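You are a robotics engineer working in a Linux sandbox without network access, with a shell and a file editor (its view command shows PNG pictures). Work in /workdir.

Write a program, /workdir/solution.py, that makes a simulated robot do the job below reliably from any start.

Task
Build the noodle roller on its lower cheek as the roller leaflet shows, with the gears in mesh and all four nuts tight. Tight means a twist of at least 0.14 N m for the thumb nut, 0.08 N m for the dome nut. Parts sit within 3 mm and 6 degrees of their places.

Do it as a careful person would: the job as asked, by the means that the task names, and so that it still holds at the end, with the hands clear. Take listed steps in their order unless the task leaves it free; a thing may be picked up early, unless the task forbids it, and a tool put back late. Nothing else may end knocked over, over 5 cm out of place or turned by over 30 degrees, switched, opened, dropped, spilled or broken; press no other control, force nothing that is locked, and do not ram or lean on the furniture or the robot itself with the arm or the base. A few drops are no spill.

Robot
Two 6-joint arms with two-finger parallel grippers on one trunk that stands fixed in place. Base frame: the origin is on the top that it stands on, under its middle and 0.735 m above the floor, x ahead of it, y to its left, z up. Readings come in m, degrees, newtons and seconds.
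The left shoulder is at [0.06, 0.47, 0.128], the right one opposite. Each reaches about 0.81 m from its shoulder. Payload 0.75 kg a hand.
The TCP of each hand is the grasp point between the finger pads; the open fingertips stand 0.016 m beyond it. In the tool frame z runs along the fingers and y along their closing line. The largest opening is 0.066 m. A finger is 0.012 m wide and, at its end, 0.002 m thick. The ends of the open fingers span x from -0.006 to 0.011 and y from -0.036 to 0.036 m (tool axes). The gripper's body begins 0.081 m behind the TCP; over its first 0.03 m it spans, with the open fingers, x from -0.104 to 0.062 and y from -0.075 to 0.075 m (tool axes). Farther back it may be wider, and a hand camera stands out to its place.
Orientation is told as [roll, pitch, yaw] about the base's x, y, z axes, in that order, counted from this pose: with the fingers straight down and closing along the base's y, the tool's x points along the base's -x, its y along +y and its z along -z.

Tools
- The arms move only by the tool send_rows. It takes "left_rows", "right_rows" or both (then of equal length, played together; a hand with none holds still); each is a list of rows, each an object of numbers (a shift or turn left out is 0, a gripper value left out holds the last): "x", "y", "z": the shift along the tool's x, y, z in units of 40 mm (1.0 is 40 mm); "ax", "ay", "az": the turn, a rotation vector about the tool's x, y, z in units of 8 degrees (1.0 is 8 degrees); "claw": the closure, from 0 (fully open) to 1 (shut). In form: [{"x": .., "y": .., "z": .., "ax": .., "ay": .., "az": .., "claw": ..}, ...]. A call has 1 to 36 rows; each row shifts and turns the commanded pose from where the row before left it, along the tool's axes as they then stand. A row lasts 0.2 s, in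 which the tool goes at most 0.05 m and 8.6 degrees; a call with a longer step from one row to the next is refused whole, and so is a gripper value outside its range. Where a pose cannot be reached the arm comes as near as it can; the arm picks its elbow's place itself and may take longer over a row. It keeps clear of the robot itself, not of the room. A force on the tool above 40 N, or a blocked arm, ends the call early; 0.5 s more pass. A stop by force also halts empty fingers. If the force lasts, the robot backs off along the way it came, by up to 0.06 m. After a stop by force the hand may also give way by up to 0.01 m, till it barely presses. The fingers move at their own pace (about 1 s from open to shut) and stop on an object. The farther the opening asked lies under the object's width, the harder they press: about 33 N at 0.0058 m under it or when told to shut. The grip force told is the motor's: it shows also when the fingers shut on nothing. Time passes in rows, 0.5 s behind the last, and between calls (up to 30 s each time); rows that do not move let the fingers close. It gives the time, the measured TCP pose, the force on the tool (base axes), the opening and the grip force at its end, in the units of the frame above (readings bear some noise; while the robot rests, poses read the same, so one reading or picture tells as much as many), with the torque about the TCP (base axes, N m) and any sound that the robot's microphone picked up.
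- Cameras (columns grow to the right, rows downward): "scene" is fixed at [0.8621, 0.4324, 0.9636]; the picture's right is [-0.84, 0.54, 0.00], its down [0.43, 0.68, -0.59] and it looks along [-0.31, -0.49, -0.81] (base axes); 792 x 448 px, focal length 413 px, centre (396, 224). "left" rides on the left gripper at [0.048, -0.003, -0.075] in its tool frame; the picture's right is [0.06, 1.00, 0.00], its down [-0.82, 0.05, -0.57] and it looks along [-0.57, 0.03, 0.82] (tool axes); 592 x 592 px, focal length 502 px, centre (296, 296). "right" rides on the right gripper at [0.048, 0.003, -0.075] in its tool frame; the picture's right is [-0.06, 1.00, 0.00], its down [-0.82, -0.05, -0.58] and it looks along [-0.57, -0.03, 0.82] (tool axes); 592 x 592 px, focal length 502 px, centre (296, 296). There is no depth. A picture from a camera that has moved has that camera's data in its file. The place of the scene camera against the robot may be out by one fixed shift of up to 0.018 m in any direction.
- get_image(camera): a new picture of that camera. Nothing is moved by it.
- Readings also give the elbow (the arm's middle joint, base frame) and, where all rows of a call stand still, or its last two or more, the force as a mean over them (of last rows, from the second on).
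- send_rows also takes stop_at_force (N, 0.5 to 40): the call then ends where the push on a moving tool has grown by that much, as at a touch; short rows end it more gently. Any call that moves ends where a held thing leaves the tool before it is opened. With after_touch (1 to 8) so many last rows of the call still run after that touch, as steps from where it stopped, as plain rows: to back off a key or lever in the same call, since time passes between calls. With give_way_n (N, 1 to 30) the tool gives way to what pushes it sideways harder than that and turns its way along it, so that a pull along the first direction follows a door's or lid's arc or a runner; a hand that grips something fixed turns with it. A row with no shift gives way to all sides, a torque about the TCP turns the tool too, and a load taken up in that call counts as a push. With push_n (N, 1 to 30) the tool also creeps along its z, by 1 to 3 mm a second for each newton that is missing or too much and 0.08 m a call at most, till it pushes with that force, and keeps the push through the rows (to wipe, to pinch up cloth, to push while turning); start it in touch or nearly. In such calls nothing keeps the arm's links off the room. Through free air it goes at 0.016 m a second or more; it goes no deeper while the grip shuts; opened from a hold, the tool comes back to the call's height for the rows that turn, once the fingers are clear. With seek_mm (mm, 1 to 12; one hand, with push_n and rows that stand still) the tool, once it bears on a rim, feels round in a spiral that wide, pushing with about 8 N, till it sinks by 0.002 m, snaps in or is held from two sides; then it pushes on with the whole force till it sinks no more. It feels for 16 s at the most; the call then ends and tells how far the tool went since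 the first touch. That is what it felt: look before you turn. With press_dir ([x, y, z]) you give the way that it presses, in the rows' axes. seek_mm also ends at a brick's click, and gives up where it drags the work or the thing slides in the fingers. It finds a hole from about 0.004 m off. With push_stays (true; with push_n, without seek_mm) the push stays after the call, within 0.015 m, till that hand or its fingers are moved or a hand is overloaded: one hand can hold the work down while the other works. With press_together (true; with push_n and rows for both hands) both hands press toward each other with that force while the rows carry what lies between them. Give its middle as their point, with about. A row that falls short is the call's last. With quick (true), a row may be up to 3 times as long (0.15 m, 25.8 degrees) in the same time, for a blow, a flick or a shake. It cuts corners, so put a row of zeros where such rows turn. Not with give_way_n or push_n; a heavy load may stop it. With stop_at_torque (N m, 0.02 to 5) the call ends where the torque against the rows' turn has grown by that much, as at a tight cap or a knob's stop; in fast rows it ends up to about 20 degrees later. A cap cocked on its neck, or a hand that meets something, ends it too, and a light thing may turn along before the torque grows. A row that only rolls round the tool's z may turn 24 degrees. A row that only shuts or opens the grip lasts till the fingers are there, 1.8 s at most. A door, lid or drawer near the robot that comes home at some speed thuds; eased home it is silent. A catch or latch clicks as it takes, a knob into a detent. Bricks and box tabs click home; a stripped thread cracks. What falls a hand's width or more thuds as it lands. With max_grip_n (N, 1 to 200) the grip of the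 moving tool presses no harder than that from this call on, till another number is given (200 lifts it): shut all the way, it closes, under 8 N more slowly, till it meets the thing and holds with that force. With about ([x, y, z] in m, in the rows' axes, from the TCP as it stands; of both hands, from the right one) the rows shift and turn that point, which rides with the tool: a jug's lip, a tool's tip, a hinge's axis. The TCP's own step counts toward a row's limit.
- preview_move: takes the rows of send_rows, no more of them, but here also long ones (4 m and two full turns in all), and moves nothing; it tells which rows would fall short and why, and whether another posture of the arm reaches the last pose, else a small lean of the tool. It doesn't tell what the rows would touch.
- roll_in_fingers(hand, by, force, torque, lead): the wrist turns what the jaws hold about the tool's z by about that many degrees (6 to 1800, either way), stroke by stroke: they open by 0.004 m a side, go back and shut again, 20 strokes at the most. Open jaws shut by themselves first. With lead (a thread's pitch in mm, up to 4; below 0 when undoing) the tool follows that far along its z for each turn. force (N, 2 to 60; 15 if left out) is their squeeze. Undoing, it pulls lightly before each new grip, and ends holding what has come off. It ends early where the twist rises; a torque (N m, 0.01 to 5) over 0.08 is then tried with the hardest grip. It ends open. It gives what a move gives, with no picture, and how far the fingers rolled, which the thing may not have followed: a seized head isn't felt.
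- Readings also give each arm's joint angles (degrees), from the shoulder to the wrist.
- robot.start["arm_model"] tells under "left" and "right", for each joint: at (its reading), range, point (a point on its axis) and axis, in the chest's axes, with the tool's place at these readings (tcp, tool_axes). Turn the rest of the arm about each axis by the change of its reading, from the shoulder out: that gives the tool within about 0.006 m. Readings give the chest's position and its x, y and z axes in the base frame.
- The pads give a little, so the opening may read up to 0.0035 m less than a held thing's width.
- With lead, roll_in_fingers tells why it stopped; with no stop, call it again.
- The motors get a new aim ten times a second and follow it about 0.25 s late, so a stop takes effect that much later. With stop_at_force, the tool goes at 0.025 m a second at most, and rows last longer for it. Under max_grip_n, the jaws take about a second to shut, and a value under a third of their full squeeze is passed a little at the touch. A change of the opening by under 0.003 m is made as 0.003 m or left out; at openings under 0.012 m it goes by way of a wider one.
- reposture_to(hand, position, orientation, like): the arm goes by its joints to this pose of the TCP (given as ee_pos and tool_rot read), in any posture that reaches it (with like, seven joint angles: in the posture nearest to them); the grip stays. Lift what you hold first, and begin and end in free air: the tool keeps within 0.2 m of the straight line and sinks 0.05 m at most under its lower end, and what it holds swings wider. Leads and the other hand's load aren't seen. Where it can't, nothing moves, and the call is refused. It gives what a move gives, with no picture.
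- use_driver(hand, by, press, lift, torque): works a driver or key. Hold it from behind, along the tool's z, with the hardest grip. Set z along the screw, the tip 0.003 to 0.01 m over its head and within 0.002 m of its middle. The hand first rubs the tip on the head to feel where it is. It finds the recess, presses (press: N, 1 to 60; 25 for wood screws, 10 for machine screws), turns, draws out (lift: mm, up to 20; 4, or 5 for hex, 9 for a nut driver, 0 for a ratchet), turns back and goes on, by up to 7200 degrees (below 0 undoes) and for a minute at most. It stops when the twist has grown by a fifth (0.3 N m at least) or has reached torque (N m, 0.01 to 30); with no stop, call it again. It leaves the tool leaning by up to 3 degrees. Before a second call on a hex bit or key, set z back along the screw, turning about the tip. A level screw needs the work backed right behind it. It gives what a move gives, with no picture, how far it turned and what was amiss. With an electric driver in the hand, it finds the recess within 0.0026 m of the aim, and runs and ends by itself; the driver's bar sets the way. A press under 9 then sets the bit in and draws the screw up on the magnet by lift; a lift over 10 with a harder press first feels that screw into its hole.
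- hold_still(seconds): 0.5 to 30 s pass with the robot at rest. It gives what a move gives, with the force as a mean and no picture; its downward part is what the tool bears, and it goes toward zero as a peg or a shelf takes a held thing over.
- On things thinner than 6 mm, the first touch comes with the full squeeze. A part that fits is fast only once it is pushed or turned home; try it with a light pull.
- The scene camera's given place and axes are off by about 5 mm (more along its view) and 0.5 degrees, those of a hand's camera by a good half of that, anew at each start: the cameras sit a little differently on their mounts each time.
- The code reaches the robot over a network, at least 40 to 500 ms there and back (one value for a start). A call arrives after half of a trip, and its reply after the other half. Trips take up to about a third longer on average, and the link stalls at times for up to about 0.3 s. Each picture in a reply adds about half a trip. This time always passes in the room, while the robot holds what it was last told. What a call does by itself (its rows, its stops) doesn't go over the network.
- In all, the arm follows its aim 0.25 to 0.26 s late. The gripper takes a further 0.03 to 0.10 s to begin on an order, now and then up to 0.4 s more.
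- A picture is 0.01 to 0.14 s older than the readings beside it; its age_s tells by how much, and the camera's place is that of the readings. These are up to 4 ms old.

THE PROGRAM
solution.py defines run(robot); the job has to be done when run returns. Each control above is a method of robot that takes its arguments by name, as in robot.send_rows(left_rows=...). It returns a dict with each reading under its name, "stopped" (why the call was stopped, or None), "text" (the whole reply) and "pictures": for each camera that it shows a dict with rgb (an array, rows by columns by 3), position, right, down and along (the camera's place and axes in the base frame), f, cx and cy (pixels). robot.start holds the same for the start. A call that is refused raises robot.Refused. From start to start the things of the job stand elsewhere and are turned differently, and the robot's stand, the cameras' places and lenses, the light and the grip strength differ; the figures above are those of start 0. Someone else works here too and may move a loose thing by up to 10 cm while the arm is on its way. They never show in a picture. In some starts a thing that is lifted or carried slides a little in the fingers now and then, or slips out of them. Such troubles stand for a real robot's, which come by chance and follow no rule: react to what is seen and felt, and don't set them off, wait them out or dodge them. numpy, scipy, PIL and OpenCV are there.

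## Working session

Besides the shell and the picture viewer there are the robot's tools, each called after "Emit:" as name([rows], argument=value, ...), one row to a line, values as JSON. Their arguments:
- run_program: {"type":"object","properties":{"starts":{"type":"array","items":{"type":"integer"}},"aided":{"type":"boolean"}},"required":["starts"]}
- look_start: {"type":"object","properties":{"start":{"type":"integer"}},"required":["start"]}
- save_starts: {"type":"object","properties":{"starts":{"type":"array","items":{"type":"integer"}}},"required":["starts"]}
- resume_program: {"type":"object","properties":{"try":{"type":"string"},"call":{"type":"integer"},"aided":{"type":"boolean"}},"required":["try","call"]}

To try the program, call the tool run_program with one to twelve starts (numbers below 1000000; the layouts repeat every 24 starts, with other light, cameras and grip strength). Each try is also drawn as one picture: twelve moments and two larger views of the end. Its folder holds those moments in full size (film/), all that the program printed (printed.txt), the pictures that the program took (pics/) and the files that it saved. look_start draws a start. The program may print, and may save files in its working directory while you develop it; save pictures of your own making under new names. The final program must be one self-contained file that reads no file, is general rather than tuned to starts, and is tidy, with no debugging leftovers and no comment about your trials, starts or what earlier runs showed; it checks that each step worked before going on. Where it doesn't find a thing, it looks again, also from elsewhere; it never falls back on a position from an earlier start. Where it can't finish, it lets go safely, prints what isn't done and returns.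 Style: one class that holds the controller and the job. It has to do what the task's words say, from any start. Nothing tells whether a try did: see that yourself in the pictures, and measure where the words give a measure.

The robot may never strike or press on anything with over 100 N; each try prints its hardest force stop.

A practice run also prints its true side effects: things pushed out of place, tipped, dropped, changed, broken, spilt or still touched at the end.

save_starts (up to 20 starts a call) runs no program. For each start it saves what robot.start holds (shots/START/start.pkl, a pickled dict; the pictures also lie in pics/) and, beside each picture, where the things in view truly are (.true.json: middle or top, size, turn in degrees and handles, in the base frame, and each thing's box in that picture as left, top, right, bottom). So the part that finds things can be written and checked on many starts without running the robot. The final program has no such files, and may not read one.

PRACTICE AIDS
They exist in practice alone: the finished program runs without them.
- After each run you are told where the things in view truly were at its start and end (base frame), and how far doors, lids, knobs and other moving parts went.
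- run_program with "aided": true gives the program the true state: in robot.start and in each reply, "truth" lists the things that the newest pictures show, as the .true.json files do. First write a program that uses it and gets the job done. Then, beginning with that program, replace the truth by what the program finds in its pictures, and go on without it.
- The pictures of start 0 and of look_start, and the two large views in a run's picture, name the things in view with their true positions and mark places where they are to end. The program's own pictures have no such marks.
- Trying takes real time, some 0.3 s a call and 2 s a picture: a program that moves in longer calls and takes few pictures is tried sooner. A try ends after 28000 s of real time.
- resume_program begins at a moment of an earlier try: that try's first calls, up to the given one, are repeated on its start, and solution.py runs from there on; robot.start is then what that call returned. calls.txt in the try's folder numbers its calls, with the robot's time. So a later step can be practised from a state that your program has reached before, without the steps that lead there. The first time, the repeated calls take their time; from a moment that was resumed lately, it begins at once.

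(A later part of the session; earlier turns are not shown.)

Emit:
run_program(starts=[73,75,77,79,81,83,84,86,87,88,89,90])

```text
start 73: the program ran to its end; ended at 2365 s after 1282 calls; force stops 0; side effects: none; picture: runs/026_start73/film.png
truly, at the start (base frame, m): bush middle [0.52, -0.375, 0.02], turned 162.0 degrees; bush middle [0.738, -0.352, 0.012], turned 85.0 degrees; bush middle [0.624, -0.357, 0.02], turned -108.0 degrees; upper cheek middle [0.552, 0.24, 0.031], turned 89.0 degrees; spacer sleeve middle [0.447, -0.213, 0.062], turned 89.0 degrees; short roller middle [0.54, -0.315, 0.081], turned 89.0 degrees; spacer sleeve middle [0.445, -0.333, 0.062], turned 89.0 degrees; gear middle [0.676, -0.049, 0.017], turned 55.0 degrees; long roller middle [0.542, -0.235, 0.094], turned 89.0 degrees; gear middle [0.476, 0.121, 0.017], turned -93.0 degrees; spacer sleeve middle [0.446, -0.273, 0.062], turned 89.0 degrees; crank middle [0.722, 0.189, 0.031], turned -91.0 degrees; thumb nut middle [0.655, 0.076, 0.02], turned 114.0 degrees; thumb nut middle [0.591, 0.115, 0.02], turned -179.0 degrees; thumb nut middle [0.635, 0.397, 0.008], turned 67.0 degrees; dome nut middle [0.427, -0.089, 0.021], turned -178.0 degrees
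truly, at the end (base frame, m): bush middle [0.486, -0.009, 0.13], turned 161.0 degrees; upper cheek middle [0.517, -0.024, 0.126], turned 89.0 degrees; spacer sleeve middle [0.487, 0.041, 0.071], turned 168.0 degrees; short roller middle [0.486, -0.038, 0.082], turned 121.0 degrees; spacer sleeve middle [0.544, -0.025, 0.071], turned 81.0 degrees; gear middle [0.486, -0.009, 0.144], turned 85.0 degrees; long roller middle [0.486, -0.009, 0.095], turned 81.0 degrees; gear middle [0.487, -0.038, 0.144], turned -64.0 degrees; spacer sleeve middle [0.484, -0.088, 0.071], turned 129.0 degrees; crank middle [0.459, -0.006, 0.172], turned 175.0 degrees; thumb nut middle [0.488, 0.04, 0.138], turned -30.0 degrees; thumb nut middle [0.544, -0.025, 0.138], turned -2.0 degrees; thumb nut middle [0.485, -0.088, 0.138], turned 140.0 degrees; dome nut middle [0.486, -0.009, 0.173], turned -127.0 degrees

start 75: the program ran to its end; ended at 3015 s after 1391 calls; force stops 0; side effects: none; picture: runs/026_start75/film.png
truly, at the start (base frame, m): bush middle [0.419, -0.179, 0.02], turned -102.0 degrees; bush middle [0.614, -0.303, 0.02], turned -14.0 degrees; bush middle [0.616, -0.053, 0.02], turned -95.0 degrees; upper cheek middle [0.479, 0.222, 0.031], turned 91.0 degrees; bush middle [0.481, -0.163, 0.02], turned -162.0 degrees; spacer sleeve middle [0.389, -0.234, 0.062], turned 91.0 degrees; short roller middle [0.485, -0.333, 0.081], turned 91.0 degrees; spacer sleeve middle [0.391, -0.354, 0.062], turned 91.0 degrees; gear middle [0.589, -0.113, 0.017], turned 52.0 degrees; long roller middle [0.484, -0.253, 0.094], turned 91.0 degrees; gear middle [0.355, 0.335, 0.017], turned -114.0 degrees; spacer sleeve middle [0.39, -0.294, 0.062], turned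 91.0 degrees; crank middle [0.677, 0.093, 0.016], turned 52.0 degrees; thumb nut middle [0.558, 0.338, 0.02], turned -120.0 degrees; thumb nut middle [0.659, 0.203, 0.02], turned -73.0 degrees; thumb nut middle [0.356, 0.035, 0.02], turned -9.0 degrees
truly, at the end (base frame, m): bush middle [0.422, -0.059, 0.021], turned -96.0 degrees; bush middle [0.421, -0.03, 0.021], turned 6.0 degrees; bush middle [0.421, -0.03, 0.13], turned -67.0 degrees; upper cheek middle [0.452, -0.044, 0.126], turned 90.0 degrees; bush middle [0.421, -0.059, 0.13], turned -138.0 degrees; spacer sleeve middle [0.479, -0.044, 0.071], turned 63.0 degrees; short roller middle [0.422, -0.059, 0.082], turned 105.0 degrees; spacer sleeve middle [0.422, -0.108, 0.071], turned 119.0 degrees; gear middle [0.42, -0.03, 0.144], turned 90.0 degrees; long roller middle [0.42, -0.03, 0.095], turned 86.0 degrees; gear middle [0.422, -0.059, 0.144], turned -70.0 degrees; spacer sleeve middle [0.421, 0.02, 0.071], turned 145.0 degrees; crank middle [0.393, -0.029, 0.171], turned 180.0 degrees; thumb nut middle [0.421, 0.019, 0.138], turned 76.0 degrees; thumb nut middle [0.422, -0.109, 0.138], turned 149.0 degrees; thumb nut middle [0.479, -0.044, 0.138], turned -124.0 degrees

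start 77: the program ran to its end; ended at 1698 s after 935 calls; force stops 0; side effects: none; picture: runs/026_start77/film.png
truly, at the start (base frame, m): bush middle [0.702, -0.258, 0.008], turned -18.0 degrees; bush middle [0.535, -0.411, 0.011], turned 58.0 degrees; bush middle [0.621, -0.393, 0.02], turned -91.0 degrees; upper cheek middle [0.466, 0.242, 0.031], turned 91.0 degrees; bush middle [0.488, -0.413, 0.009], turned -62.0 degrees; spacer sleeve middle [0.376, -0.214, 0.062], turned 91.0 degrees; short roller middle [0.472, -0.313, 0.081], turned 91.0 degrees; spacer sleeve middle [0.378, -0.334, 0.062], turned 91.0 degrees; gear middle [0.517, 0.12, 0.017], turned -66.0 degrees; long roller middle [0.471, -0.233, 0.094], turned 91.0 degrees; gear middle [0.652, 0.118, 0.017], turned 111.0 degrees; spacer sleeve middle [0.377, -0.274, 0.062], turned 91.0 degrees; crank middle [0.548, -0.069, 0.031], turned -101.0 degrees; thumb nut middle [0.63, -0.02, 0.02], turned 122.0 degrees; thumb nut middle [0.63, 0.186, 0.02], turned 153.0 degrees; thumb nut middle [0.598, 0.349, 0.02], turned -119.0 degrees
truly, at the end (base frame, m): bush middle [0.409, -0.008, 0.13], turned 106.0 degrees; upper cheek middle [0.441, -0.022, 0.126], turned 90.0 degrees; bush middle [0.41, -0.037, 0.13], turned 66.0 degrees; spacer sleeve middle [0.468, -0.022, 0.071], turned 61.0 degrees; short roller middle [0.41, -0.037, 0.082], turned 105.0 degrees; spacer sleeve middle [0.41, -0.086, 0.071], turned 111.0 degrees; gear middle [0.41, -0.037, 0.144], turned -70.0 degrees; long roller middle [0.409, -0.007, 0.095], turned 84.0 degrees; gear middle [0.409, -0.008, 0.144], turned 86.0 degrees; crank middle [0.382, -0.007, 0.171], turned 178.0 degrees; thumb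 nut middle [0.41, -0.086, 0.138], turned 38.0 degrees; thumb nut middle [0.468, -0.022, 0.138], turned 6.0 degrees; thumb nut middle [0.409, 0.042, 0.138], turned 77.0 degrees; dome nut middle [0.409, -0.007, 0.173], turned -133.0 degrees

start 79: the program ran to its end; ended at 1917 s after 926 calls; force stops 0; side effects: none; picture: runs/026_start79/film.png
truly, at the start (base frame, m): bush middle [0.63, -0.309, 0.02], turned -72.0 degrees; bush middle [0.337, -0.323, 0.011], turned -75.0 degrees; bush middle [0.564, -0.08, 0.02], turned 163.0 degrees; upper cheek middle [0.447, 0.29, 0.031], turned 94.0 degrees; bush middle [0.422, 0.144, 0.02], turned 93.0 degrees; spacer sleeve middle [0.382, -0.171, 0.062], turned 94.0 degrees; short roller middle [0.483, -0.264, 0.081], turned 94.0 degrees; spacer sleeve middle [0.39, -0.29, 0.062], turned 94.0 degrees; gear middle [0.296, 0.373, 0.015], turned 63.0 degrees; long roller middle [0.478, -0.184, 0.094], turned 94.0 degrees; gear middle [0.585, 0.01, 0.017], turned -107.0 degrees; spacer sleeve middle [0.386, -0.23, 0.062], turned 94.0 degrees; crank middle [0.601, 0.272, 0.031], turned 88.0 degrees; thumb nut middle [0.345, 0.263, 0.02], turned 52.0 degrees; thumb nut middle [0.595, 0.364, 0.02], turned 150.0 degrees; thumb nut middle [0.329, 0.201, 0.02], turned 10.0 degrees
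truly, at the end (base frame, m): bush middle [0.404, 0.035, 0.021], turned -30.0 degrees; bush middle [0.404, 0.035, 0.13], turned -157.0 degrees; bush middle [0.406, 0.005, 0.13], turned 176.0 degrees; upper cheek middle [0.436, 0.023, 0.126], turned 94.0 degrees; bush middle [0.405, 0.005, 0.021], turned 115.0 degrees; spacer sleeve middle [0.463, 0.024, 0.071], turned 67.0 degrees; short roller middle [0.405, 0.005, 0.082], turned 108.0 degrees; spacer sleeve middle [0.409, -0.044, 0.071], turned 114.0 degrees; gear middle [0.404, 0.036, 0.144], turned 180.0 degrees; long roller middle [0.404, 0.035, 0.095], turned 91.0 degrees; gear middle [0.405, 0.005, 0.144], turned -70.0 degrees; spacer sleeve middle [0.401, 0.084, 0.071], turned 133.0 degrees; crank middle [0.377, 0.033, 0.171], turned -175.0 degrees; thumb nut middle [0.409, -0.044, 0.138], turned -174.0 degrees; thumb nut middle [0.463, 0.024, 0.138], turned -103.0 degrees; thumb nut middle [0.401, 0.084, 0.138], turned -114.0 degrees

start 81: the program ran to its end; ended at 1949 s after 993 calls; force stops 0; side effects: none; picture: runs/026_start81/film.png
truly, at the start (base frame, m): bush middle [0.572, -0.378, 0.02], turned -103.0 degrees; bush middle [0.482, -0.431, 0.02], turned 14.0 degrees; bush middle [0.682, -0.399, 0.02], turned 165.0 degrees; upper cheek middle [0.513, 0.194, 0.031], turned 90.0 degrees; bush middle [0.67, -0.208, 0.02], turned 67.0 degrees; spacer sleeve middle [0.415, -0.261, 0.062], turned 90.0 degrees; short roller middle [0.51, -0.361, 0.081], turned 90.0 degrees; spacer sleeve middle [0.415, -0.381, 0.062], turned 90.0 degrees; gear middle [0.398, 0.05, 0.017], turned -109.0 degrees; long roller middle [0.51, -0.281, 0.094], turned 90.0 degrees; gear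 middle [0.589, 0.148, 0.017], turned -141.0 degrees; spacer sleeve middle [0.415, -0.321, 0.062], turned 90.0 degrees; crank middle [0.672, 0.091, 0.031], turned 167.0 degrees; thumb nut middle [0.663, -0.064, 0.02], turned -64.0 degrees; thumb nut middle [0.586, 0.304, 0.02], turned 2.0 degrees; thumb nut middle [0.45, 0.318, 0.013], turned 127.0 degrees
truly, at the end (base frame, m): bush middle [0.451, -0.086, 0.13], turned 53.0 degrees; upper cheek middle [0.482, -0.071, 0.126], turned 91.0 degrees; spacer sleeve middle [0.45, -0.007, 0.071], turned 121.0 degrees; short roller middle [0.451, -0.086, 0.082], turned 106.0 degrees; spacer sleeve middle [0.452, -0.136, 0.071], turned 108.0 degrees; gear middle [0.451, -0.086, 0.144], turned -70.0 degrees; long roller middle [0.45, -0.057, 0.095], turned 84.0 degrees; gear middle [0.45, -0.057, 0.144], turned 175.0 degrees; spacer sleeve middle [0.509, -0.071, 0.071], turned 91.0 degrees; crank middle [0.423, -0.056, 0.171], turned 178.0 degrees; thumb nut middle [0.452, -0.136, 0.138], turned -148.0 degrees; thumb nut middle [0.45, -0.008, 0.138], turned -156.0 degrees; thumb nut middle [0.509, -0.071, 0.138], turned -178.0 degrees; dome nut middle [0.45, -0.057, 0.173], turned 19.0 degrees

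start 83: the program ran to its end; ended at 1863 s after 986 calls; force stops 0; side effects: none; picture: runs/026_start83/film.png
truly, at the start (base frame, m): bush middle [0.338, -0.386, 0.02], turned -146.0 degrees; bush middle [0.48, -0.382, 0.02], turned -78.0 degrees; bush middle [0.58, -0.197, 0.02], turned -141.0 degrees; upper cheek middle [0.438, 0.238, 0.031], turned 91.0 degrees; bush middle [0.352, 0.104, 0.02], turned 21.0 degrees; spacer sleeve middle [0.348, -0.218, 0.062], turned 91.0 degrees; short roller middle [0.444, -0.317, 0.081], turned 91.0 degrees; spacer sleeve middle [0.349, -0.338, 0.062], turned 91.0 degrees; gear middle [0.381, 0.357, 0.015], turned -13.0 degrees; long roller middle [0.443, -0.237, 0.094], turned 91.0 degrees; gear middle [0.594, 0.283, 0.017], turned -162.0 degrees; spacer sleeve middle [0.348, -0.278, 0.062], turned 91.0 degrees; crank middle [0.661, 0.205, 0.009], turned -103.0 degrees; thumb nut middle [0.286, 0.265, 0.01], turned 173.0 degrees; thumb nut middle [0.467, 0.112, 0.02], turned 60.0 degrees; thumb nut middle [0.315, 0.329, 0.02], turned -19.0 degrees
truly, at the end (base frame, m): bush middle [0.381, -0.042, 0.13], turned -105.0 degrees; bush middle [0.381, -0.042, 0.021], turned 54.0 degrees; bush middle [0.381, -0.012, 0.021], turned -115.0 degrees; upper cheek middle [0.412, -0.027, 0.126], turned 89.0 degrees; bush middle [0.381, -0.012, 0.13], turned 25.0 degrees; spacer sleeve middle [0.439, -0.027, 0.071], turned 70.0 degrees; short roller middle [0.381, -0.042, 0.082], turned 106.0 degrees; spacer sleeve middle [0.38, -0.091, 0.071], turned 115.0 degrees; gear middle [0.381, -0.012, 0.144], turned 175.0 degrees; long roller middle [0.381, -0.012, 0.095], turned 82.0 degrees; gear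 middle [0.381, -0.042, 0.144], turned -160.0 degrees; spacer sleeve middle [0.382, 0.037, 0.071], turned 159.0 degrees; crank middle [0.354, -0.01, 0.171], turned 176.0 degrees; thumb nut middle [0.38, -0.091, 0.138], turned 133.0 degrees; thumb nut middle [0.439, -0.028, 0.138], turned -53.0 degrees; thumb nut middle [0.382, 0.037, 0.138], turned -179.0 degrees

start 84: the program ran to its end; ended at 2300 s after 1218 calls; force stops 0; side effects: none; picture: runs/026_start84/film.png
truly, at the start (base frame, m): bush middle [0.565, -0.365, 0.02], turned 110.0 degrees; bush middle [0.653, -0.139, 0.02], turned 19.0 degrees; bush middle [0.693, -0.255, 0.02], turned 21.0 degrees; upper cheek middle [0.503, 0.251, 0.031], turned 95.0 degrees; bush middle [0.587, 0.023, 0.02], turned 110.0 degrees; spacer sleeve middle [0.445, -0.21, 0.062], turned 95.0 degrees; short roller middle [0.548, -0.302, 0.081], turned 95.0 degrees; spacer sleeve middle [0.454, -0.33, 0.062], turned 95.0 degrees; gear middle [0.579, 0.076, 0.017], turned -63.0 degrees; long roller middle [0.541, -0.222, 0.094], turned 95.0 degrees; gear middle [0.646, -0.082, 0.017], turned 64.0 degrees; spacer sleeve middle [0.45, -0.27, 0.062], turned 95.0 degrees; crank middle [0.592, 0.385, 0.024], turned -121.0 degrees; thumb nut middle [0.408, 0.358, 0.02], turned -98.0 degrees; thumb nut middle [0.402, 0.04, 0.02], turned 138.0 degrees; thumb nut middle [0.427, 0.13, 0.02], turned 0.0 degrees
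truly, at the end (base frame, m): bush middle [0.466, -0.033, 0.021], turned 127.0 degrees; bush middle [0.464, -0.003, 0.13], turned -28.0 degrees; bush middle [0.465, -0.032, 0.13], turned 54.0 degrees; upper cheek middle [0.495, -0.015, 0.126], turned 94.0 degrees; bush middle [0.463, -0.004, 0.021], turned 170.0 degrees; spacer sleeve middle [0.47, -0.082, 0.071], turned 104.0 degrees; short roller middle [0.465, -0.032, 0.082], turned 98.0 degrees; spacer sleeve middle [0.46, 0.046, 0.071], turned 80.0 degrees; gear middle [0.464, -0.003, 0.144], turned -92.0 degrees; long roller middle [0.464, -0.003, 0.095], turned 91.0 degrees; gear middle [0.464, -0.033, 0.144], turned 104.0 degrees; spacer sleeve middle [0.523, -0.014, 0.071], turned 73.0 degrees; crank middle [0.437, -0.005, 0.172], turned -175.0 degrees; thumb nut middle [0.523, -0.014, 0.138], turned 178.0 degrees; thumb nut middle [0.469, -0.082, 0.138], turned 88.0 degrees; thumb nut middle [0.46, 0.045, 0.138], turned -124.0 degrees

start 86: the program ran to its end; ended at 2290 s after 1115 calls; force stops 1, the hardest at 40 N; side effects: none; picture: runs/026_start86/film.png
truly, at the start (base frame, m): bush middle [0.626, -0.154, 0.02], turned -146.0 degrees; bush middle [0.353, 0.037, 0.02], turned 26.0 degrees; bush middle [0.608, 0.154, 0.02], turned -41.0 degrees; upper cheek middle [0.435, 0.342, 0.031], turned 97.0 degrees; bush middle [0.585, -0.251, 0.02], turned 154.0 degrees; spacer sleeve middle [0.394, -0.122, 0.062], turned 97.0 degrees; short roller middle [0.5, -0.21, 0.081], turned 97.0 degrees; spacer sleeve middle [0.408, -0.241, 0.062], turned 97.0 degrees; gear middle [0.336, 0.142, 0.017], turned -91.0 degrees; long roller middle [0.49, -0.13, 0.094], turned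 97.0 degrees; gear middle [0.549, 0.172, 0.017], turned -43.0 degrees; spacer sleeve middle [0.401, -0.181, 0.062], turned 97.0 degrees; crank middle [0.55, 0.101, 0.031], turned 98.0 degrees; thumb nut middle [0.408, 0.223, 0.02], turned 3.0 degrees; thumb nut middle [0.493, 0.503, 0.008], turned -77.0 degrees; thumb nut middle [0.605, 0.323, 0.02], turned -77.0 degrees
truly, at the end (base frame, m): bush middle [0.407, 0.055, 0.13], turned -125.0 degrees; upper cheek middle [0.437, 0.073, 0.126], turned 96.0 degrees; spacer sleeve middle [0.463, 0.076, 0.071], turned 73.0 degrees; short roller middle [0.407, 0.055, 0.082], turned 99.0 degrees; spacer sleeve middle [0.4, 0.134, 0.071], turned 149.0 degrees; gear middle [0.405, 0.085, 0.144], turned -85.0 degrees; long roller middle [0.405, 0.084, 0.095], turned 94.0 degrees; gear middle [0.407, 0.055, 0.144], turned -76.0 degrees; spacer sleeve middle [0.413, 0.006, 0.071], turned 135.0 degrees; crank middle [0.378, 0.081, 0.172], turned -172.0 degrees; thumb nut middle [0.399, 0.133, 0.138], turned -128.0 degrees; thumb nut middle [0.413, 0.006, 0.138], turned -97.0 degrees; thumb nut middle [0.464, 0.076, 0.138], turned 137.0 degrees; dome nut middle [0.405, 0.085, 0.174], turned -125.0 degrees

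start 87: the program ran to its end; ended at 2675 s after 1405 calls; force stops 0; side effects: none; picture: runs/026_start87/film.png
truly, at the start (base frame, m): bush middle [0.717, -0.208, 0.008], turned 142.0 degrees; bush middle [0.639, -0.319, 0.02], turned 140.0 degrees; bush middle [0.585, -0.011, 0.02], turned -100.0 degrees; upper cheek middle [0.469, 0.214, 0.031], turned 92.0 degrees; bush middle [0.654, -0.124, 0.02], turned 149.0 degrees; spacer sleeve middle [0.389, -0.244, 0.062], turned 92.0 degrees; short roller middle [0.487, -0.341, 0.081], turned 92.0 degrees; spacer sleeve middle [0.393, -0.364, 0.062], turned 92.0 degrees; gear middle [0.545, 0.086, 0.017], turned -167.0 degrees; long roller middle [0.484, -0.261, 0.094], turned 92.0 degrees; gear middle [0.431, 0.08, 0.017], turned 73.0 degrees; spacer sleeve middle [0.391, -0.304, 0.062], turned 92.0 degrees; crank middle [0.326, 0.195, 0.025], turned 158.0 degrees; thumb nut middle [0.375, 0.061, 0.02], turned 120.0 degrees; thumb nut middle [0.625, 0.039, 0.02], turned -9.0 degrees; thumb nut middle [0.648, 0.207, 0.02], turned 44.0 degrees
truly, at the end (base frame, m): bush middle [0.417, -0.039, 0.13], turned -43.0 degrees; bush middle [0.418, -0.068, 0.13], turned -110.0 degrees; upper cheek middle [0.449, -0.052, 0.126], turned 92.0 degrees; spacer sleeve middle [0.475, -0.052, 0.071], turned 73.0 degrees; short roller middle [0.418, -0.069, 0.082], turned 105.0 degrees; gear middle [0.418, -0.069, 0.144], turned -164.0 degrees; long roller middle [0.417, -0.039, 0.095], turned 93.0 degrees; gear middle [0.417, -0.039, 0.144], turned 92.0 degrees; spacer sleeve middle [0.415, 0.01, 0.071], turned 140.0 degrees; crank middle [0.389, -0.04, 0.171], turned -177.0 degrees; thumb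 nut middle [0.415, 0.01, 0.138], turned -27.0 degrees; thumb nut middle [0.42, -0.118, 0.138], turned -152.0 degrees; thumb nut middle [0.476, -0.052, 0.138], turned -154.0 degrees; dome nut middle [0.315, -0.246, 0.011], turned 132.0 degrees

start 88: the program ran to its end; ended at 1851 s after 1011 calls; force stops 0; side effects: none; picture: runs/026_start88/film.png
truly, at the start (base frame, m): bush middle [0.674, -0.01, 0.02], turned 50.0 degrees; bush middle [0.612, 0.055, 0.02], turned -155.0 degrees; bush middle [0.653, -0.16, 0.02], turned -96.0 degrees; upper cheek middle [0.487, 0.283, 0.031], turned 92.0 degrees; bush middle [0.638, -0.098, 0.02], turned 64.0 degrees; spacer sleeve middle [0.404, -0.175, 0.062], turned 92.0 degrees; short roller middle [0.502, -0.272, 0.081], turned 92.0 degrees; spacer sleeve middle [0.408, -0.295, 0.062], turned 92.0 degrees; gear middle [0.385, 0.269, 0.017], turned 95.0 degrees; long roller middle [0.5, -0.192, 0.094], turned 92.0 degrees; gear middle [0.568, 0.357, 0.017], turned -60.0 degrees; spacer sleeve middle [0.406, -0.235, 0.062], turned 92.0 degrees; crank middle [0.369, 0.396, 0.025], turned 70.0 degrees; thumb nut middle [0.63, 0.34, 0.02], turned -5.0 degrees; thumb nut middle [0.663, 0.176, 0.02], turned -81.0 degrees; thumb nut middle [0.403, 0.323, 0.02], turned 12.0 degrees
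truly, at the end (base frame, m): bush middle [0.435, 0.0, 0.021], turned -31.0 degrees; bush middle [0.434, 0.03, 0.021], turned -131.0 degrees; bush middle [0.435, 0.0, 0.13], turned -76.0 degrees; upper cheek middle [0.465, 0.016, 0.126], turned 91.0 degrees; bush middle [0.434, 0.03, 0.13], turned 115.0 degrees; spacer sleeve middle [0.434, 0.079, 0.071], turned 70.0 degrees; short roller middle [0.435, 0.0, 0.082], turned 106.0 degrees; spacer sleeve middle [0.435, -0.049, 0.071], turned 113.0 degrees; gear middle [0.433, 0.03, 0.144], turned 85.0 degrees; long roller middle [0.433, 0.029, 0.095], turned 85.0 degrees; gear middle [0.435, 0.0, 0.144], turned -69.0 degrees; spacer sleeve middle [0.492, 0.016, 0.071], turned 60.0 degrees; crank middle [0.406, 0.03, 0.172], turned 179.0 degrees; thumb nut middle [0.492, 0.015, 0.138], turned -157.0 degrees; thumb nut middle [0.435, -0.049, 0.138], turned 123.0 degrees; thumb nut middle [0.434, 0.079, 0.138], turned -144.0 degrees

start 89: the program ran to its end; ended at 1949 s after 1038 calls; force stops 0; side effects: none; picture: runs/026_start89/film.png
truly, at the start (base frame, m): bush middle [0.358, -0.309, 0.02], turned 51.0 degrees; bush middle [0.559, 0.005, 0.02], turned -164.0 degrees; bush middle [0.429, -0.206, 0.02], turned 177.0 degrees; upper cheek middle [0.473, 0.314, 0.031], turned 91.0 degrees; bush middle [0.606, -0.302, 0.02], turned -113.0 degrees; spacer sleeve middle [0.384, -0.143, 0.062], turned 91.0 degrees; short roller middle [0.481, -0.241, 0.081], turned 91.0 degrees; spacer sleeve middle [0.386, -0.263, 0.062], turned 91.0 degrees; gear middle [0.534, 0.225, 0.017], turned 162.0 degrees; long roller middle [0.48, -0.161, 0.094], turned 91.0 degrees; gear middle [0.638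, 0.39, 0.017], turned -17.0 degrees; spacer sleeve middle [0.385, -0.203, 0.062], turned 91.0 degrees; crank middle [0.344, 0.085, 0.031], turned -93.0 degrees; thumb nut middle [0.399, 0.166, 0.02], turned 2.0 degrees; thumb nut middle [0.353, 0.251, 0.02], turned 174.0 degrees; thumb nut middle [0.473, 0.18, 0.02], turned -108.0 degrees
truly, at the end (base frame, m): bush middle [0.417, 0.062, 0.021], turned 93.0 degrees; bush middle [0.417, 0.062, 0.13], turned -129.0 degrees; bush middle [0.417, 0.033, 0.13], turned -140.0 degrees; upper cheek middle [0.448, 0.048, 0.126], turned 90.0 degrees; bush middle [0.417, 0.033, 0.021], turned -85.0 degrees; spacer sleeve middle [0.475, 0.048, 0.071], turned 87.0 degrees; short roller middle [0.417, 0.033, 0.082], turned 102.0 degrees; spacer sleeve middle [0.417, -0.017, 0.071], turned 82.0 degrees; gear middle [0.417, 0.063, 0.144], turned 179.0 degrees; long roller middle [0.417, 0.062, 0.095], turned 89.0 degrees; gear middle [0.417, 0.033, 0.144], turned -73.0 degrees; spacer sleeve middle [0.416, 0.111, 0.071], turned 68.0 degrees; crank middle [0.39, 0.061, 0.171], turned -178.0 degrees; thumb nut middle [0.417, -0.017, 0.138], turned -112.0 degrees; thumb nut middle [0.417, 0.111, 0.138], turned 44.0 degrees; thumb nut middle [0.475, 0.047, 0.138], turned 100.0 degrees

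start 90: the program ran to its end; ended at 2267 s after 1023 calls; force stops 0; side effects: none; picture: runs/026_start90/film.png
truly, at the start (base frame, m): bush middle [0.592, -0.424, 0.02], turned 14.0 degrees; bush middle [0.654, -0.125, 0.02], turned 41.0 degrees; bush middle [0.657, -0.202, 0.02], turned -153.0 degrees; upper cheek middle [0.483, 0.202, 0.031], turned 90.0 degrees; bush middle [0.54, -0.069, 0.02], turned -108.0 degrees; spacer sleeve middle [0.386, -0.253, 0.062], turned 90.0 degrees; short roller middle [0.48, -0.353, 0.081], turned 90.0 degrees; spacer sleeve middle [0.385, -0.373, 0.062], turned 90.0 degrees; gear middle [0.554, -0.139, 0.017], turned -25.0 degrees; long roller middle [0.481, -0.273, 0.094], turned 90.0 degrees; gear middle [0.634, -0.049, 0.017], turned -119.0 degrees; spacer sleeve middle [0.385, -0.313, 0.062], turned 90.0 degrees; crank middle [0.62, 0.074, 0.031], turned -35.0 degrees; thumb nut middle [0.65, 0.019, 0.02], turned -171.0 degrees; thumb nut middle [0.466, 0.332, 0.013], turned 1.0 degrees; thumb nut middle [0.361, 0.236, 0.02], turned -93.0 degrees
truly, at the end (base frame, m): bush middle [0.426, -0.038, 0.131], turned 66.0 degrees; upper cheek middle [0.454, -0.059, 0.13], turned 78.0 degrees; bush middle [0.435, -0.04, 0.023], turned -125.0 degrees; spacer sleeve middle [0.485, -0.066, 0.078], turned 59.0 degrees; short roller middle [0.424, -0.068, 0.084], turned 85.0 degrees; spacer sleeve middle [0.441, 0.009, 0.073], turned 138.0 degrees; gear middle [0.419, -0.067, 0.145], turned -1.0 degrees; long roller middle [0.429, -0.039, 0.096], turned 81.0 degrees; gear middle [0.425, -0.038, 0.145], turned -102.0 degrees; crank middle [0.396, -0.033, 0.171], turned 170.0 degrees; thumb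 nut middle [0.48, -0.065, 0.145], turned 1.0 degrees; thumb nut middle [0.41, -0.116, 0.14], turned 111.0 degrees; thumb nut middle [0.436, 0.01, 0.14], turned 140.0 degrees; dome nut middle [0.423, -0.038, 0.175], turned -172.0 degrees
```

```bash
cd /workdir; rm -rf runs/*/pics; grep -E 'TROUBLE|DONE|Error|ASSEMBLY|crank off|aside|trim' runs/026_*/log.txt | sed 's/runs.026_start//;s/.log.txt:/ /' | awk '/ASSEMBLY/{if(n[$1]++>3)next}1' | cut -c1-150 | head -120
```

```text
73 [155 260s] trim 3 inf 4.646358214121303
73 [1045 1873s] aside -40 83.04871006214964
73 [1045 1873s] crank off -22.0
73 [1058 1923s] crank off -18.9
73 [1074 1947s] crank off -1.9
73 [1087 1995s] ASSEMBLY 0.54 [-0.96 -0.97 -1.43  0.07  0.7  -0.12]
73 [1239 2300s] crank off 22.0
73 [1253 2321s] crank off 17.9
73 [1267 2338s] crank off 4.9
73 [1280 2354s] crank off 3.0
73 [1280 2354s] DONE
75 [301 616s] TROUBLE the left arm reported: stopped in row 6 (left hand): the held thing left the tool; the commanded pose is now the measured one
75 [1112 2443s] aside None 38.275553023147026
75 [1374 2974s] crank off 4.9
75 [1389 3002s] crank off 0.5
75 [1389 3002s] DONE
77 [121 202s] TROUBLE the bush is not where it was
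77 [784 1372s] aside None 41.63995400088837
77 [814 1456s] ASSEMBLY 0.70 [-1.03 -1.32 -0.01  1.41 -0.03 -0.65]
77 [831 1510s] ASSEMBLY 0.77 [-0.97 -1.17 -0.15  1.25  0.35 -0.29]
77 [837 1523s] ASSEMBLY 0.80 [-0.58 -1.06 -0.25  1.3   0.26 -0.  ]
77 [881 1622s] ASSEMBLY 0.74 [-0.8  -0.76 -0.42  1.33  1.39 -0.14]
77 [916 1663s] crank off 4.4
77 [933 1687s] crank off 2.7
77 [933 1687s] DONE
79 [250 475s] trim -3 30.25174512390968 9.397484485227277
79 [376 691s] trim False inf inf
79 [381 701s] trim False inf inf
79 [712 1458s] TROUBLE the gear is not where it was
79 [818 1649s] aside None 31.8177598852742
79 [924 1906s] crank off -0.9
79 [924 1906s] DONE
81 [859 1663s] aside None 37.41212826871364
81 [972 1912s] ASSEMBLY 0.69 [-1.26 -0.75  0.07  0.58  0.48  0.41]
81 [991 1938s] crank off 3.0
81 [991 1938s] DONE
83 [787 1490s] aside None 33.61498801110011
83 [949 1802s] crank off 7.5
83 [968 1830s] crank off 3.4
83 [984 1851s] crank off 3.0
83 [984 1851s] DONE
84 [335 573s] trim False inf inf
84 [339 578s] trim False inf inf
84 [956 1777s] aside 40 83.00591916686444
84 [956 1777s] crank off 22.0
84 [974 1835s] crank off 21.9
84 [989 1857s] crank off -0.9
84 [997 1899s] TROUBLE the right hand has come down on something
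84 [997 1899s] aside None 43.63652076254543
84 [1166 2226s] crank off -22.0
84 [1183 2250s] crank off -18.6
84 [1200 2270s] crank off -4.4
84 [1216 2289s] crank off -1.1
84 [1216 2289s] DONE
86 [104 196s] TROUBLE the left arm reported: stopped in row 5 (left hand): the held thing left the tool; the commanded pose is now the measured one
86 [859 1727s] aside 40 175.46799115011063
86 [859 1727s] crank off 22.0
86 [874 1781s] crank off 17.5
86 [891 1811s] crank off 5.1
86 [1005 2069s] TROUBLE the left arm reported: stopped in row 1 (right hand): the force on the tool passed its limit at 40 N (the readings are from af
86 [1009 2074s] aside None 22.92529749229017
86 [1055 2168s] crank off -22.0
86 [1071 2198s] crank off -18.5
86 [1084 2219s] crank off -4.2
86 [1099 2247s] crank off -3.4
86 [1113 2279s] crank off -2.5
86 [1113 2279s] DONE
87 [924 1774s] aside None 30.66342910766119
87 [988 1902s] TROUBLE the dome nut is not seen on its thread
87 [989 1905s] aside None 30.731173298431404
87 [1087 2085s] TROUBLE the dome nut does not come tight
87 [1088 2088s] aside None 30.815520030854643
87 [1116 2152s] TROUBLE the dome nut is not seen on its thread
87 [1117 2154s] aside None 31.86032739648428
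87 [1205 2311s] TROUBLE the dome nut does not come tight
87 [1206 2314s] aside None 32.84156376294369
87 [1263 2423s] TROUBLE there is no room to turn the dome nut
87 [1264 2426s] aside None 33.892647649122225
87 [1402 2649s] TROUBLE the dome nut is not seen on its thread
88 [238 418s] TROUBLE the short roller does not enter
88 [899 1606s] aside None 38.9439001426763
88 [1009 1841s] crank off 1.3
88 [1009 1841s] DONE
89 [132 221s] trim 3 inf 33.75893515538327
89 [159 257s] TROUBLE the right arm reported: stopped in row 4 (right hand): the held thing left the tool; the commanded pose is now the measured one
89 [177 297s] TROUBLE the short roller is not where it was
89 [942 1704s] aside None 31.214204948610416
89 [1035 1938s] crank off -1.8
89 [1035 1938s] DONE
90 [134 272s] trim False inf inf
90 [138 278s] trim False inf inf
90 [560 1186s] ASSEMBLY 0.67 [-0.21 -4.44 -3.74 -2.59 -0.22  3.04]
90 [573 1228s] ASSEMBLY 0.72 [-0.11 -4.32 -3.13 -3.53  0.55  3.11]
90 [587 1276s] ASSEMBLY 0.69 [-0.18 -4.34 -3.   -3.86  0.39  3.17]
90 [595 1299s] ASSEMBLY 0.58 [-0.12 -4.35 -3.08 -3.63  0.69  3.  ]
90 [861 1905s] aside None 30.610377992508063
90 [987 2188s] crank off -11.9
90 [1007 2231s] crank off -3.2
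90 [1021 2254s] crank off -1.5
90 [1021 2254s] DONE
```

```bash
cd /workdir && awk '/CHECK dome nut/{f=1} f' runs/026_start87/log.txt | head -75 | cut -c1-175; ls runs/026_start87/v | grep jpg | awk -F. '$1>895 && $1<1010{printf "%d ",$1}'
```

```text
[901 1735s] CHECK dome nut
[905 1747s] pick dome nut left L30 c3  [-0.09  0.35  0.  ] 0.78
[911 1753s] grip dome nut [-0.   -0.05 -0.    0.31  0.02 -0.86] 0.82 0.0208
[915 1759s] grip dome nut [-0.01  1.2  -0.   -0.09 -0.17  1.08] 0.66 0.0208
[915 1759s] see [-0.01  0.54 -0.   -0.04  0.1  -0.59] 0.72 A [ 0.1  -0.04  0.49  0.28 -0.07 -0.4 ] O [-0.36  0.35 -0.55] M [ 0.18 -0.04]
[918 1765s]  low 8 0 0.0 [ 1.9  -1.99  8.79]
[919 1769s]  low 2 2 1.3 [ 0.41 -0.42  5.71]
[924 1774s] see [ 0.08  0.25 -0.    0.04  0.04 -0.28] 0.76 A [ 0.06 -0.01  0.47  0.11 -0.07 -0.13] O [-0.58  0.32 -0.33] M [-0.02  0.09]
[924 1774s] seated dome nut [ 0.37 -0.14  5.7 ] yaw -0.3
[924 1774s] CHECK screw
[924 1774s] aside None 30.66342910766119
[924 1774s] screw right 10 c30
[928 1807s] see [ 0.02  0.07  0.   -0.22 -0.03 -0.01] 0.67 A [-0.06 -0.07  0.36  0.39 -0.04  0.22] O [-0.33  0.31  0.15] M [-0.05  0.18]
[928 1807s] height [ 0.47 -0.11  5.26] was 5.7
[939 1821s] see [-0.04 -0.41 -0.   -0.22 -0.01  0.6 ] 0.69 A [-0.02 -0.2   0.56  0.38  0.46  0.05] O [-0.26  0.48  0.56] M [-0.11 -0.04]
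[939 1821s] height [ 0.45 -0.11  5.84] was 5.3
[950 1838s] stroke -47 47 bite 10.0 q3 38 rise 1.0
[951 1842s]  roll T70 w21.0 8.0 [ 2.39 -0.55  2.99]
[952 1845s]   !! send_rows ['heard: thud']
[952 1845s]  roll T91 w17.0 0.0 [ 1.54 -1.06  1.62]
[955 1848s] see [-0.36 -0.09 -0.    0.21  0.25  0.37] 0.34 A [ 0.05 -0.03  0.5   0.34  0.13 -0.23] O [-0.37  0.35  0.28] M [-0.2  0.1]
[955 1848s] height [ -0.76  -0.03 -11.5 ] was 5.6
[959 1856s] stroke -47 47 bite 8.5 q3 37 rise 2.2
[960 1859s]  roll T84 w17.6 0.1 [ 2.18 -2.02  0.82]
[963 1860s] see [-0.15  0.1   0.   -0.27  0.03  0.43] 0.37 A [ 0.    0.2   0.44  0.33  0.3  -0.16] O [-0.34  0.32  0.23] M [ 0.37 -0.12]
[963 1860s] height [ -0.64  -0.63 -11.33] was 0.0
[969 1872s] stroke 0 24 bite 7.0 q3 34 rise 2.4
[972 1875s] stroke -47 47 bite 8.5 q3 38 rise 2.4
[973 1879s]  roll T80 w19.6 0.2 [ 0.38 -0.44 -1.46]
[974 1882s]  roll T66 w17.2 0.0 [ 0.94 -1.53 -0.58]
[977 1884s] see [-0.3  -0.14  0.   -0.09  0.05  0.25] 0.31 A [-0.01  0.    0.2   0.5   0.3  -0.14] O [-0.21  0.28  0.23] M [ 0.11 -0.12]
[977 1884s] height [ -0.63  -0.03 -11.71] was 0.0
[979 1889s] stroke 0 24 bite 7.0 q3 35 rise 1.9
[983 1894s] stroke -47 47 bite 8.5 q3 38 rise 1.9
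[984 1897s]  roll T69 w19.6 0.1 [ 1.59 -0.68  0.4 ]
[985 1901s]  roll T80 w19.6 0.1 [ 1.09 -0.97 -1.02]
[988 1902s] see [-0.34 -0.32  0.   -0.18  0.15  0.54] 0.30 A [ 0.01 -0.07  0.63  0.66 -0.14 -0.04] O [-0.49  0.08  0.34] M [ 0.63 -0.22]
[988 1902s] height [ -1.27   0.02 -11.81] was 0.0
[988 1902s] TROUBLE the dome nut is not seen on its thread
[989 1905s] aside None 30.731173298431404
[989 1905s] screw right 10 c30
[995 1936s] see [-0.23  0.27 -0.    0.33  0.04 -0.07] 0.44 A [-0.09 -0.33  0.28 -0.18  0.66 -0.25] O [-0.71  0.82 -0.2 ] M [ 0.67 -0.44]
[995 1936s] height [ 1.54 -1.24 -0.85] was 0.0
[1005 1952s] see [-0.16  0.06 -0.    0.1   0.36 -0.36] 0.34 A [-0.1  -0.09  0.43  0.54 -0.   -0.73] O [-0.29  0.31 -0.54] M [-0.  0.]
[1005 1952s] height [ 0.68  0.53 -0.95] was 0.0
[1011 1962s] stroke -47 41 bite 8.5 q3 38 rise 1.0
[1012 1966s]  roll T80 w18.6 0.1 [ 0.45 -0.61 -1.18]
[1015 1968s] see [-0.08 -0.01  0.    0.2   0.03 -0.42] 0.37 A [-0.26  0.02  0.1   0.23 -0.15 -0.78] O [-0.35 -0.14 -0.51] M [0.08 0.17]
[1015 1968s] height [  0.42  -0.72 -16.65] was 0.0
[1018 1974s] stroke -6 24 bite 8.5 q3 36 rise 0.6
[1024 1982s] stroke -47 35 bite 8.5 q3 39 rise 0.6
[1025 1986s]  roll T80 w19.6 0.0 [-0.39  0.13 -0.77]
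[1026 1989s]  roll T82 w19.8 0.0 [ 0.41  0.44 -0.24]
[1029 1991s] see [ 0.02 -0.07  0.   -0.19  0.17  0.3 ] 0.39 A [-0.12  0.03  0.11  0.16 -0.45 -0.2 ] O [-0.47 -0.18  0.12] M [0.47 0.06]
[1029 1991s] height [ -0.69   1.29 -11.56] was 0.0
[1033 1998s] stroke -6 24 bite 8.5 q3 35 rise 0.4
[1036 2002s] stroke -47 41 bite 8.5 q3 38 rise 0.4
[1037 2006s]  roll T111 w19.8 0.0 [-0.02 -0.53 -0.2 ]
[1038 2010s]  roll T104 w18.4 0.1 [ 0.48 -0.83 -1.8 ]
[1041 2011s] see [-0.09  0.23 -0.    0.45 -0.23  0.13] 0.47 A [-0.21  0.07  0.05  0.41 -0.36 -0.23] O [-0.22 -0.34  0.1 ] M [ 0.47 -0.01]
[1041 2011s] height [ -0.07  -1.06 -16.7 ] was 0.0
[1043 2016s] stroke -6 24 bite 8.5 q3 36 rise -0.1
[1049 2024s] stroke -47 41 bite 8.5 q3 37 rise -0.1
[1050 2028s]  roll T67 w19.2 0.0 [ 0.59 -0.66 -3.38]
[1053 2030s] see [-0.13  0.09  0.    0.11 -0.13  0.47] 0.46 A [-0.24  0.08  0.07 -0.1  -0.47  0.02] O [-0.73 -0.23  0.33] M [ 0.48 -0.04]
[1053 2030s] height [ -0.65   0.22 -16.68] was 0.0
[1054 2033s] stroke -6 24 bite 8.5 q3 36 rise -1.3
[1060 2041s] stroke -47 41 bite 8.5 q3 37 rise -1.3
[1061 2045s]  roll T77 w19.6 0.1 [ 1.04  0.83 -3.86]
[1062 2048s]  roll T115 w19.6 0.1 [ 0.17  1.87 -0.35]
[1065 2050s] see [-0.01 -0.01 -0.   -0.03 -0.06  0.16] 0.33 A [ 0.02 -0.09  0.18  0.93  0.33 -0.54] O [ 0.06  0.79 -0.11] M [0.51 0.2 ]
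[1065 2050s] height [ -1.54  -0.42 -11.44] was 0.0
[1067 2055s] stroke -6 24 bite 8.5 q3 35 rise -2.0
[1070 2059s] stroke -47 41 bite 8.5 q3 37 rise -2.0
[1071 2062s]  roll T124 w19.6 0.0 [1.34 0.13 5.19]
900 901 905 911 914 915 923 924 927 928 938 939 954 955 962 963 976 977 987 988 994 995 1004 1005 
```

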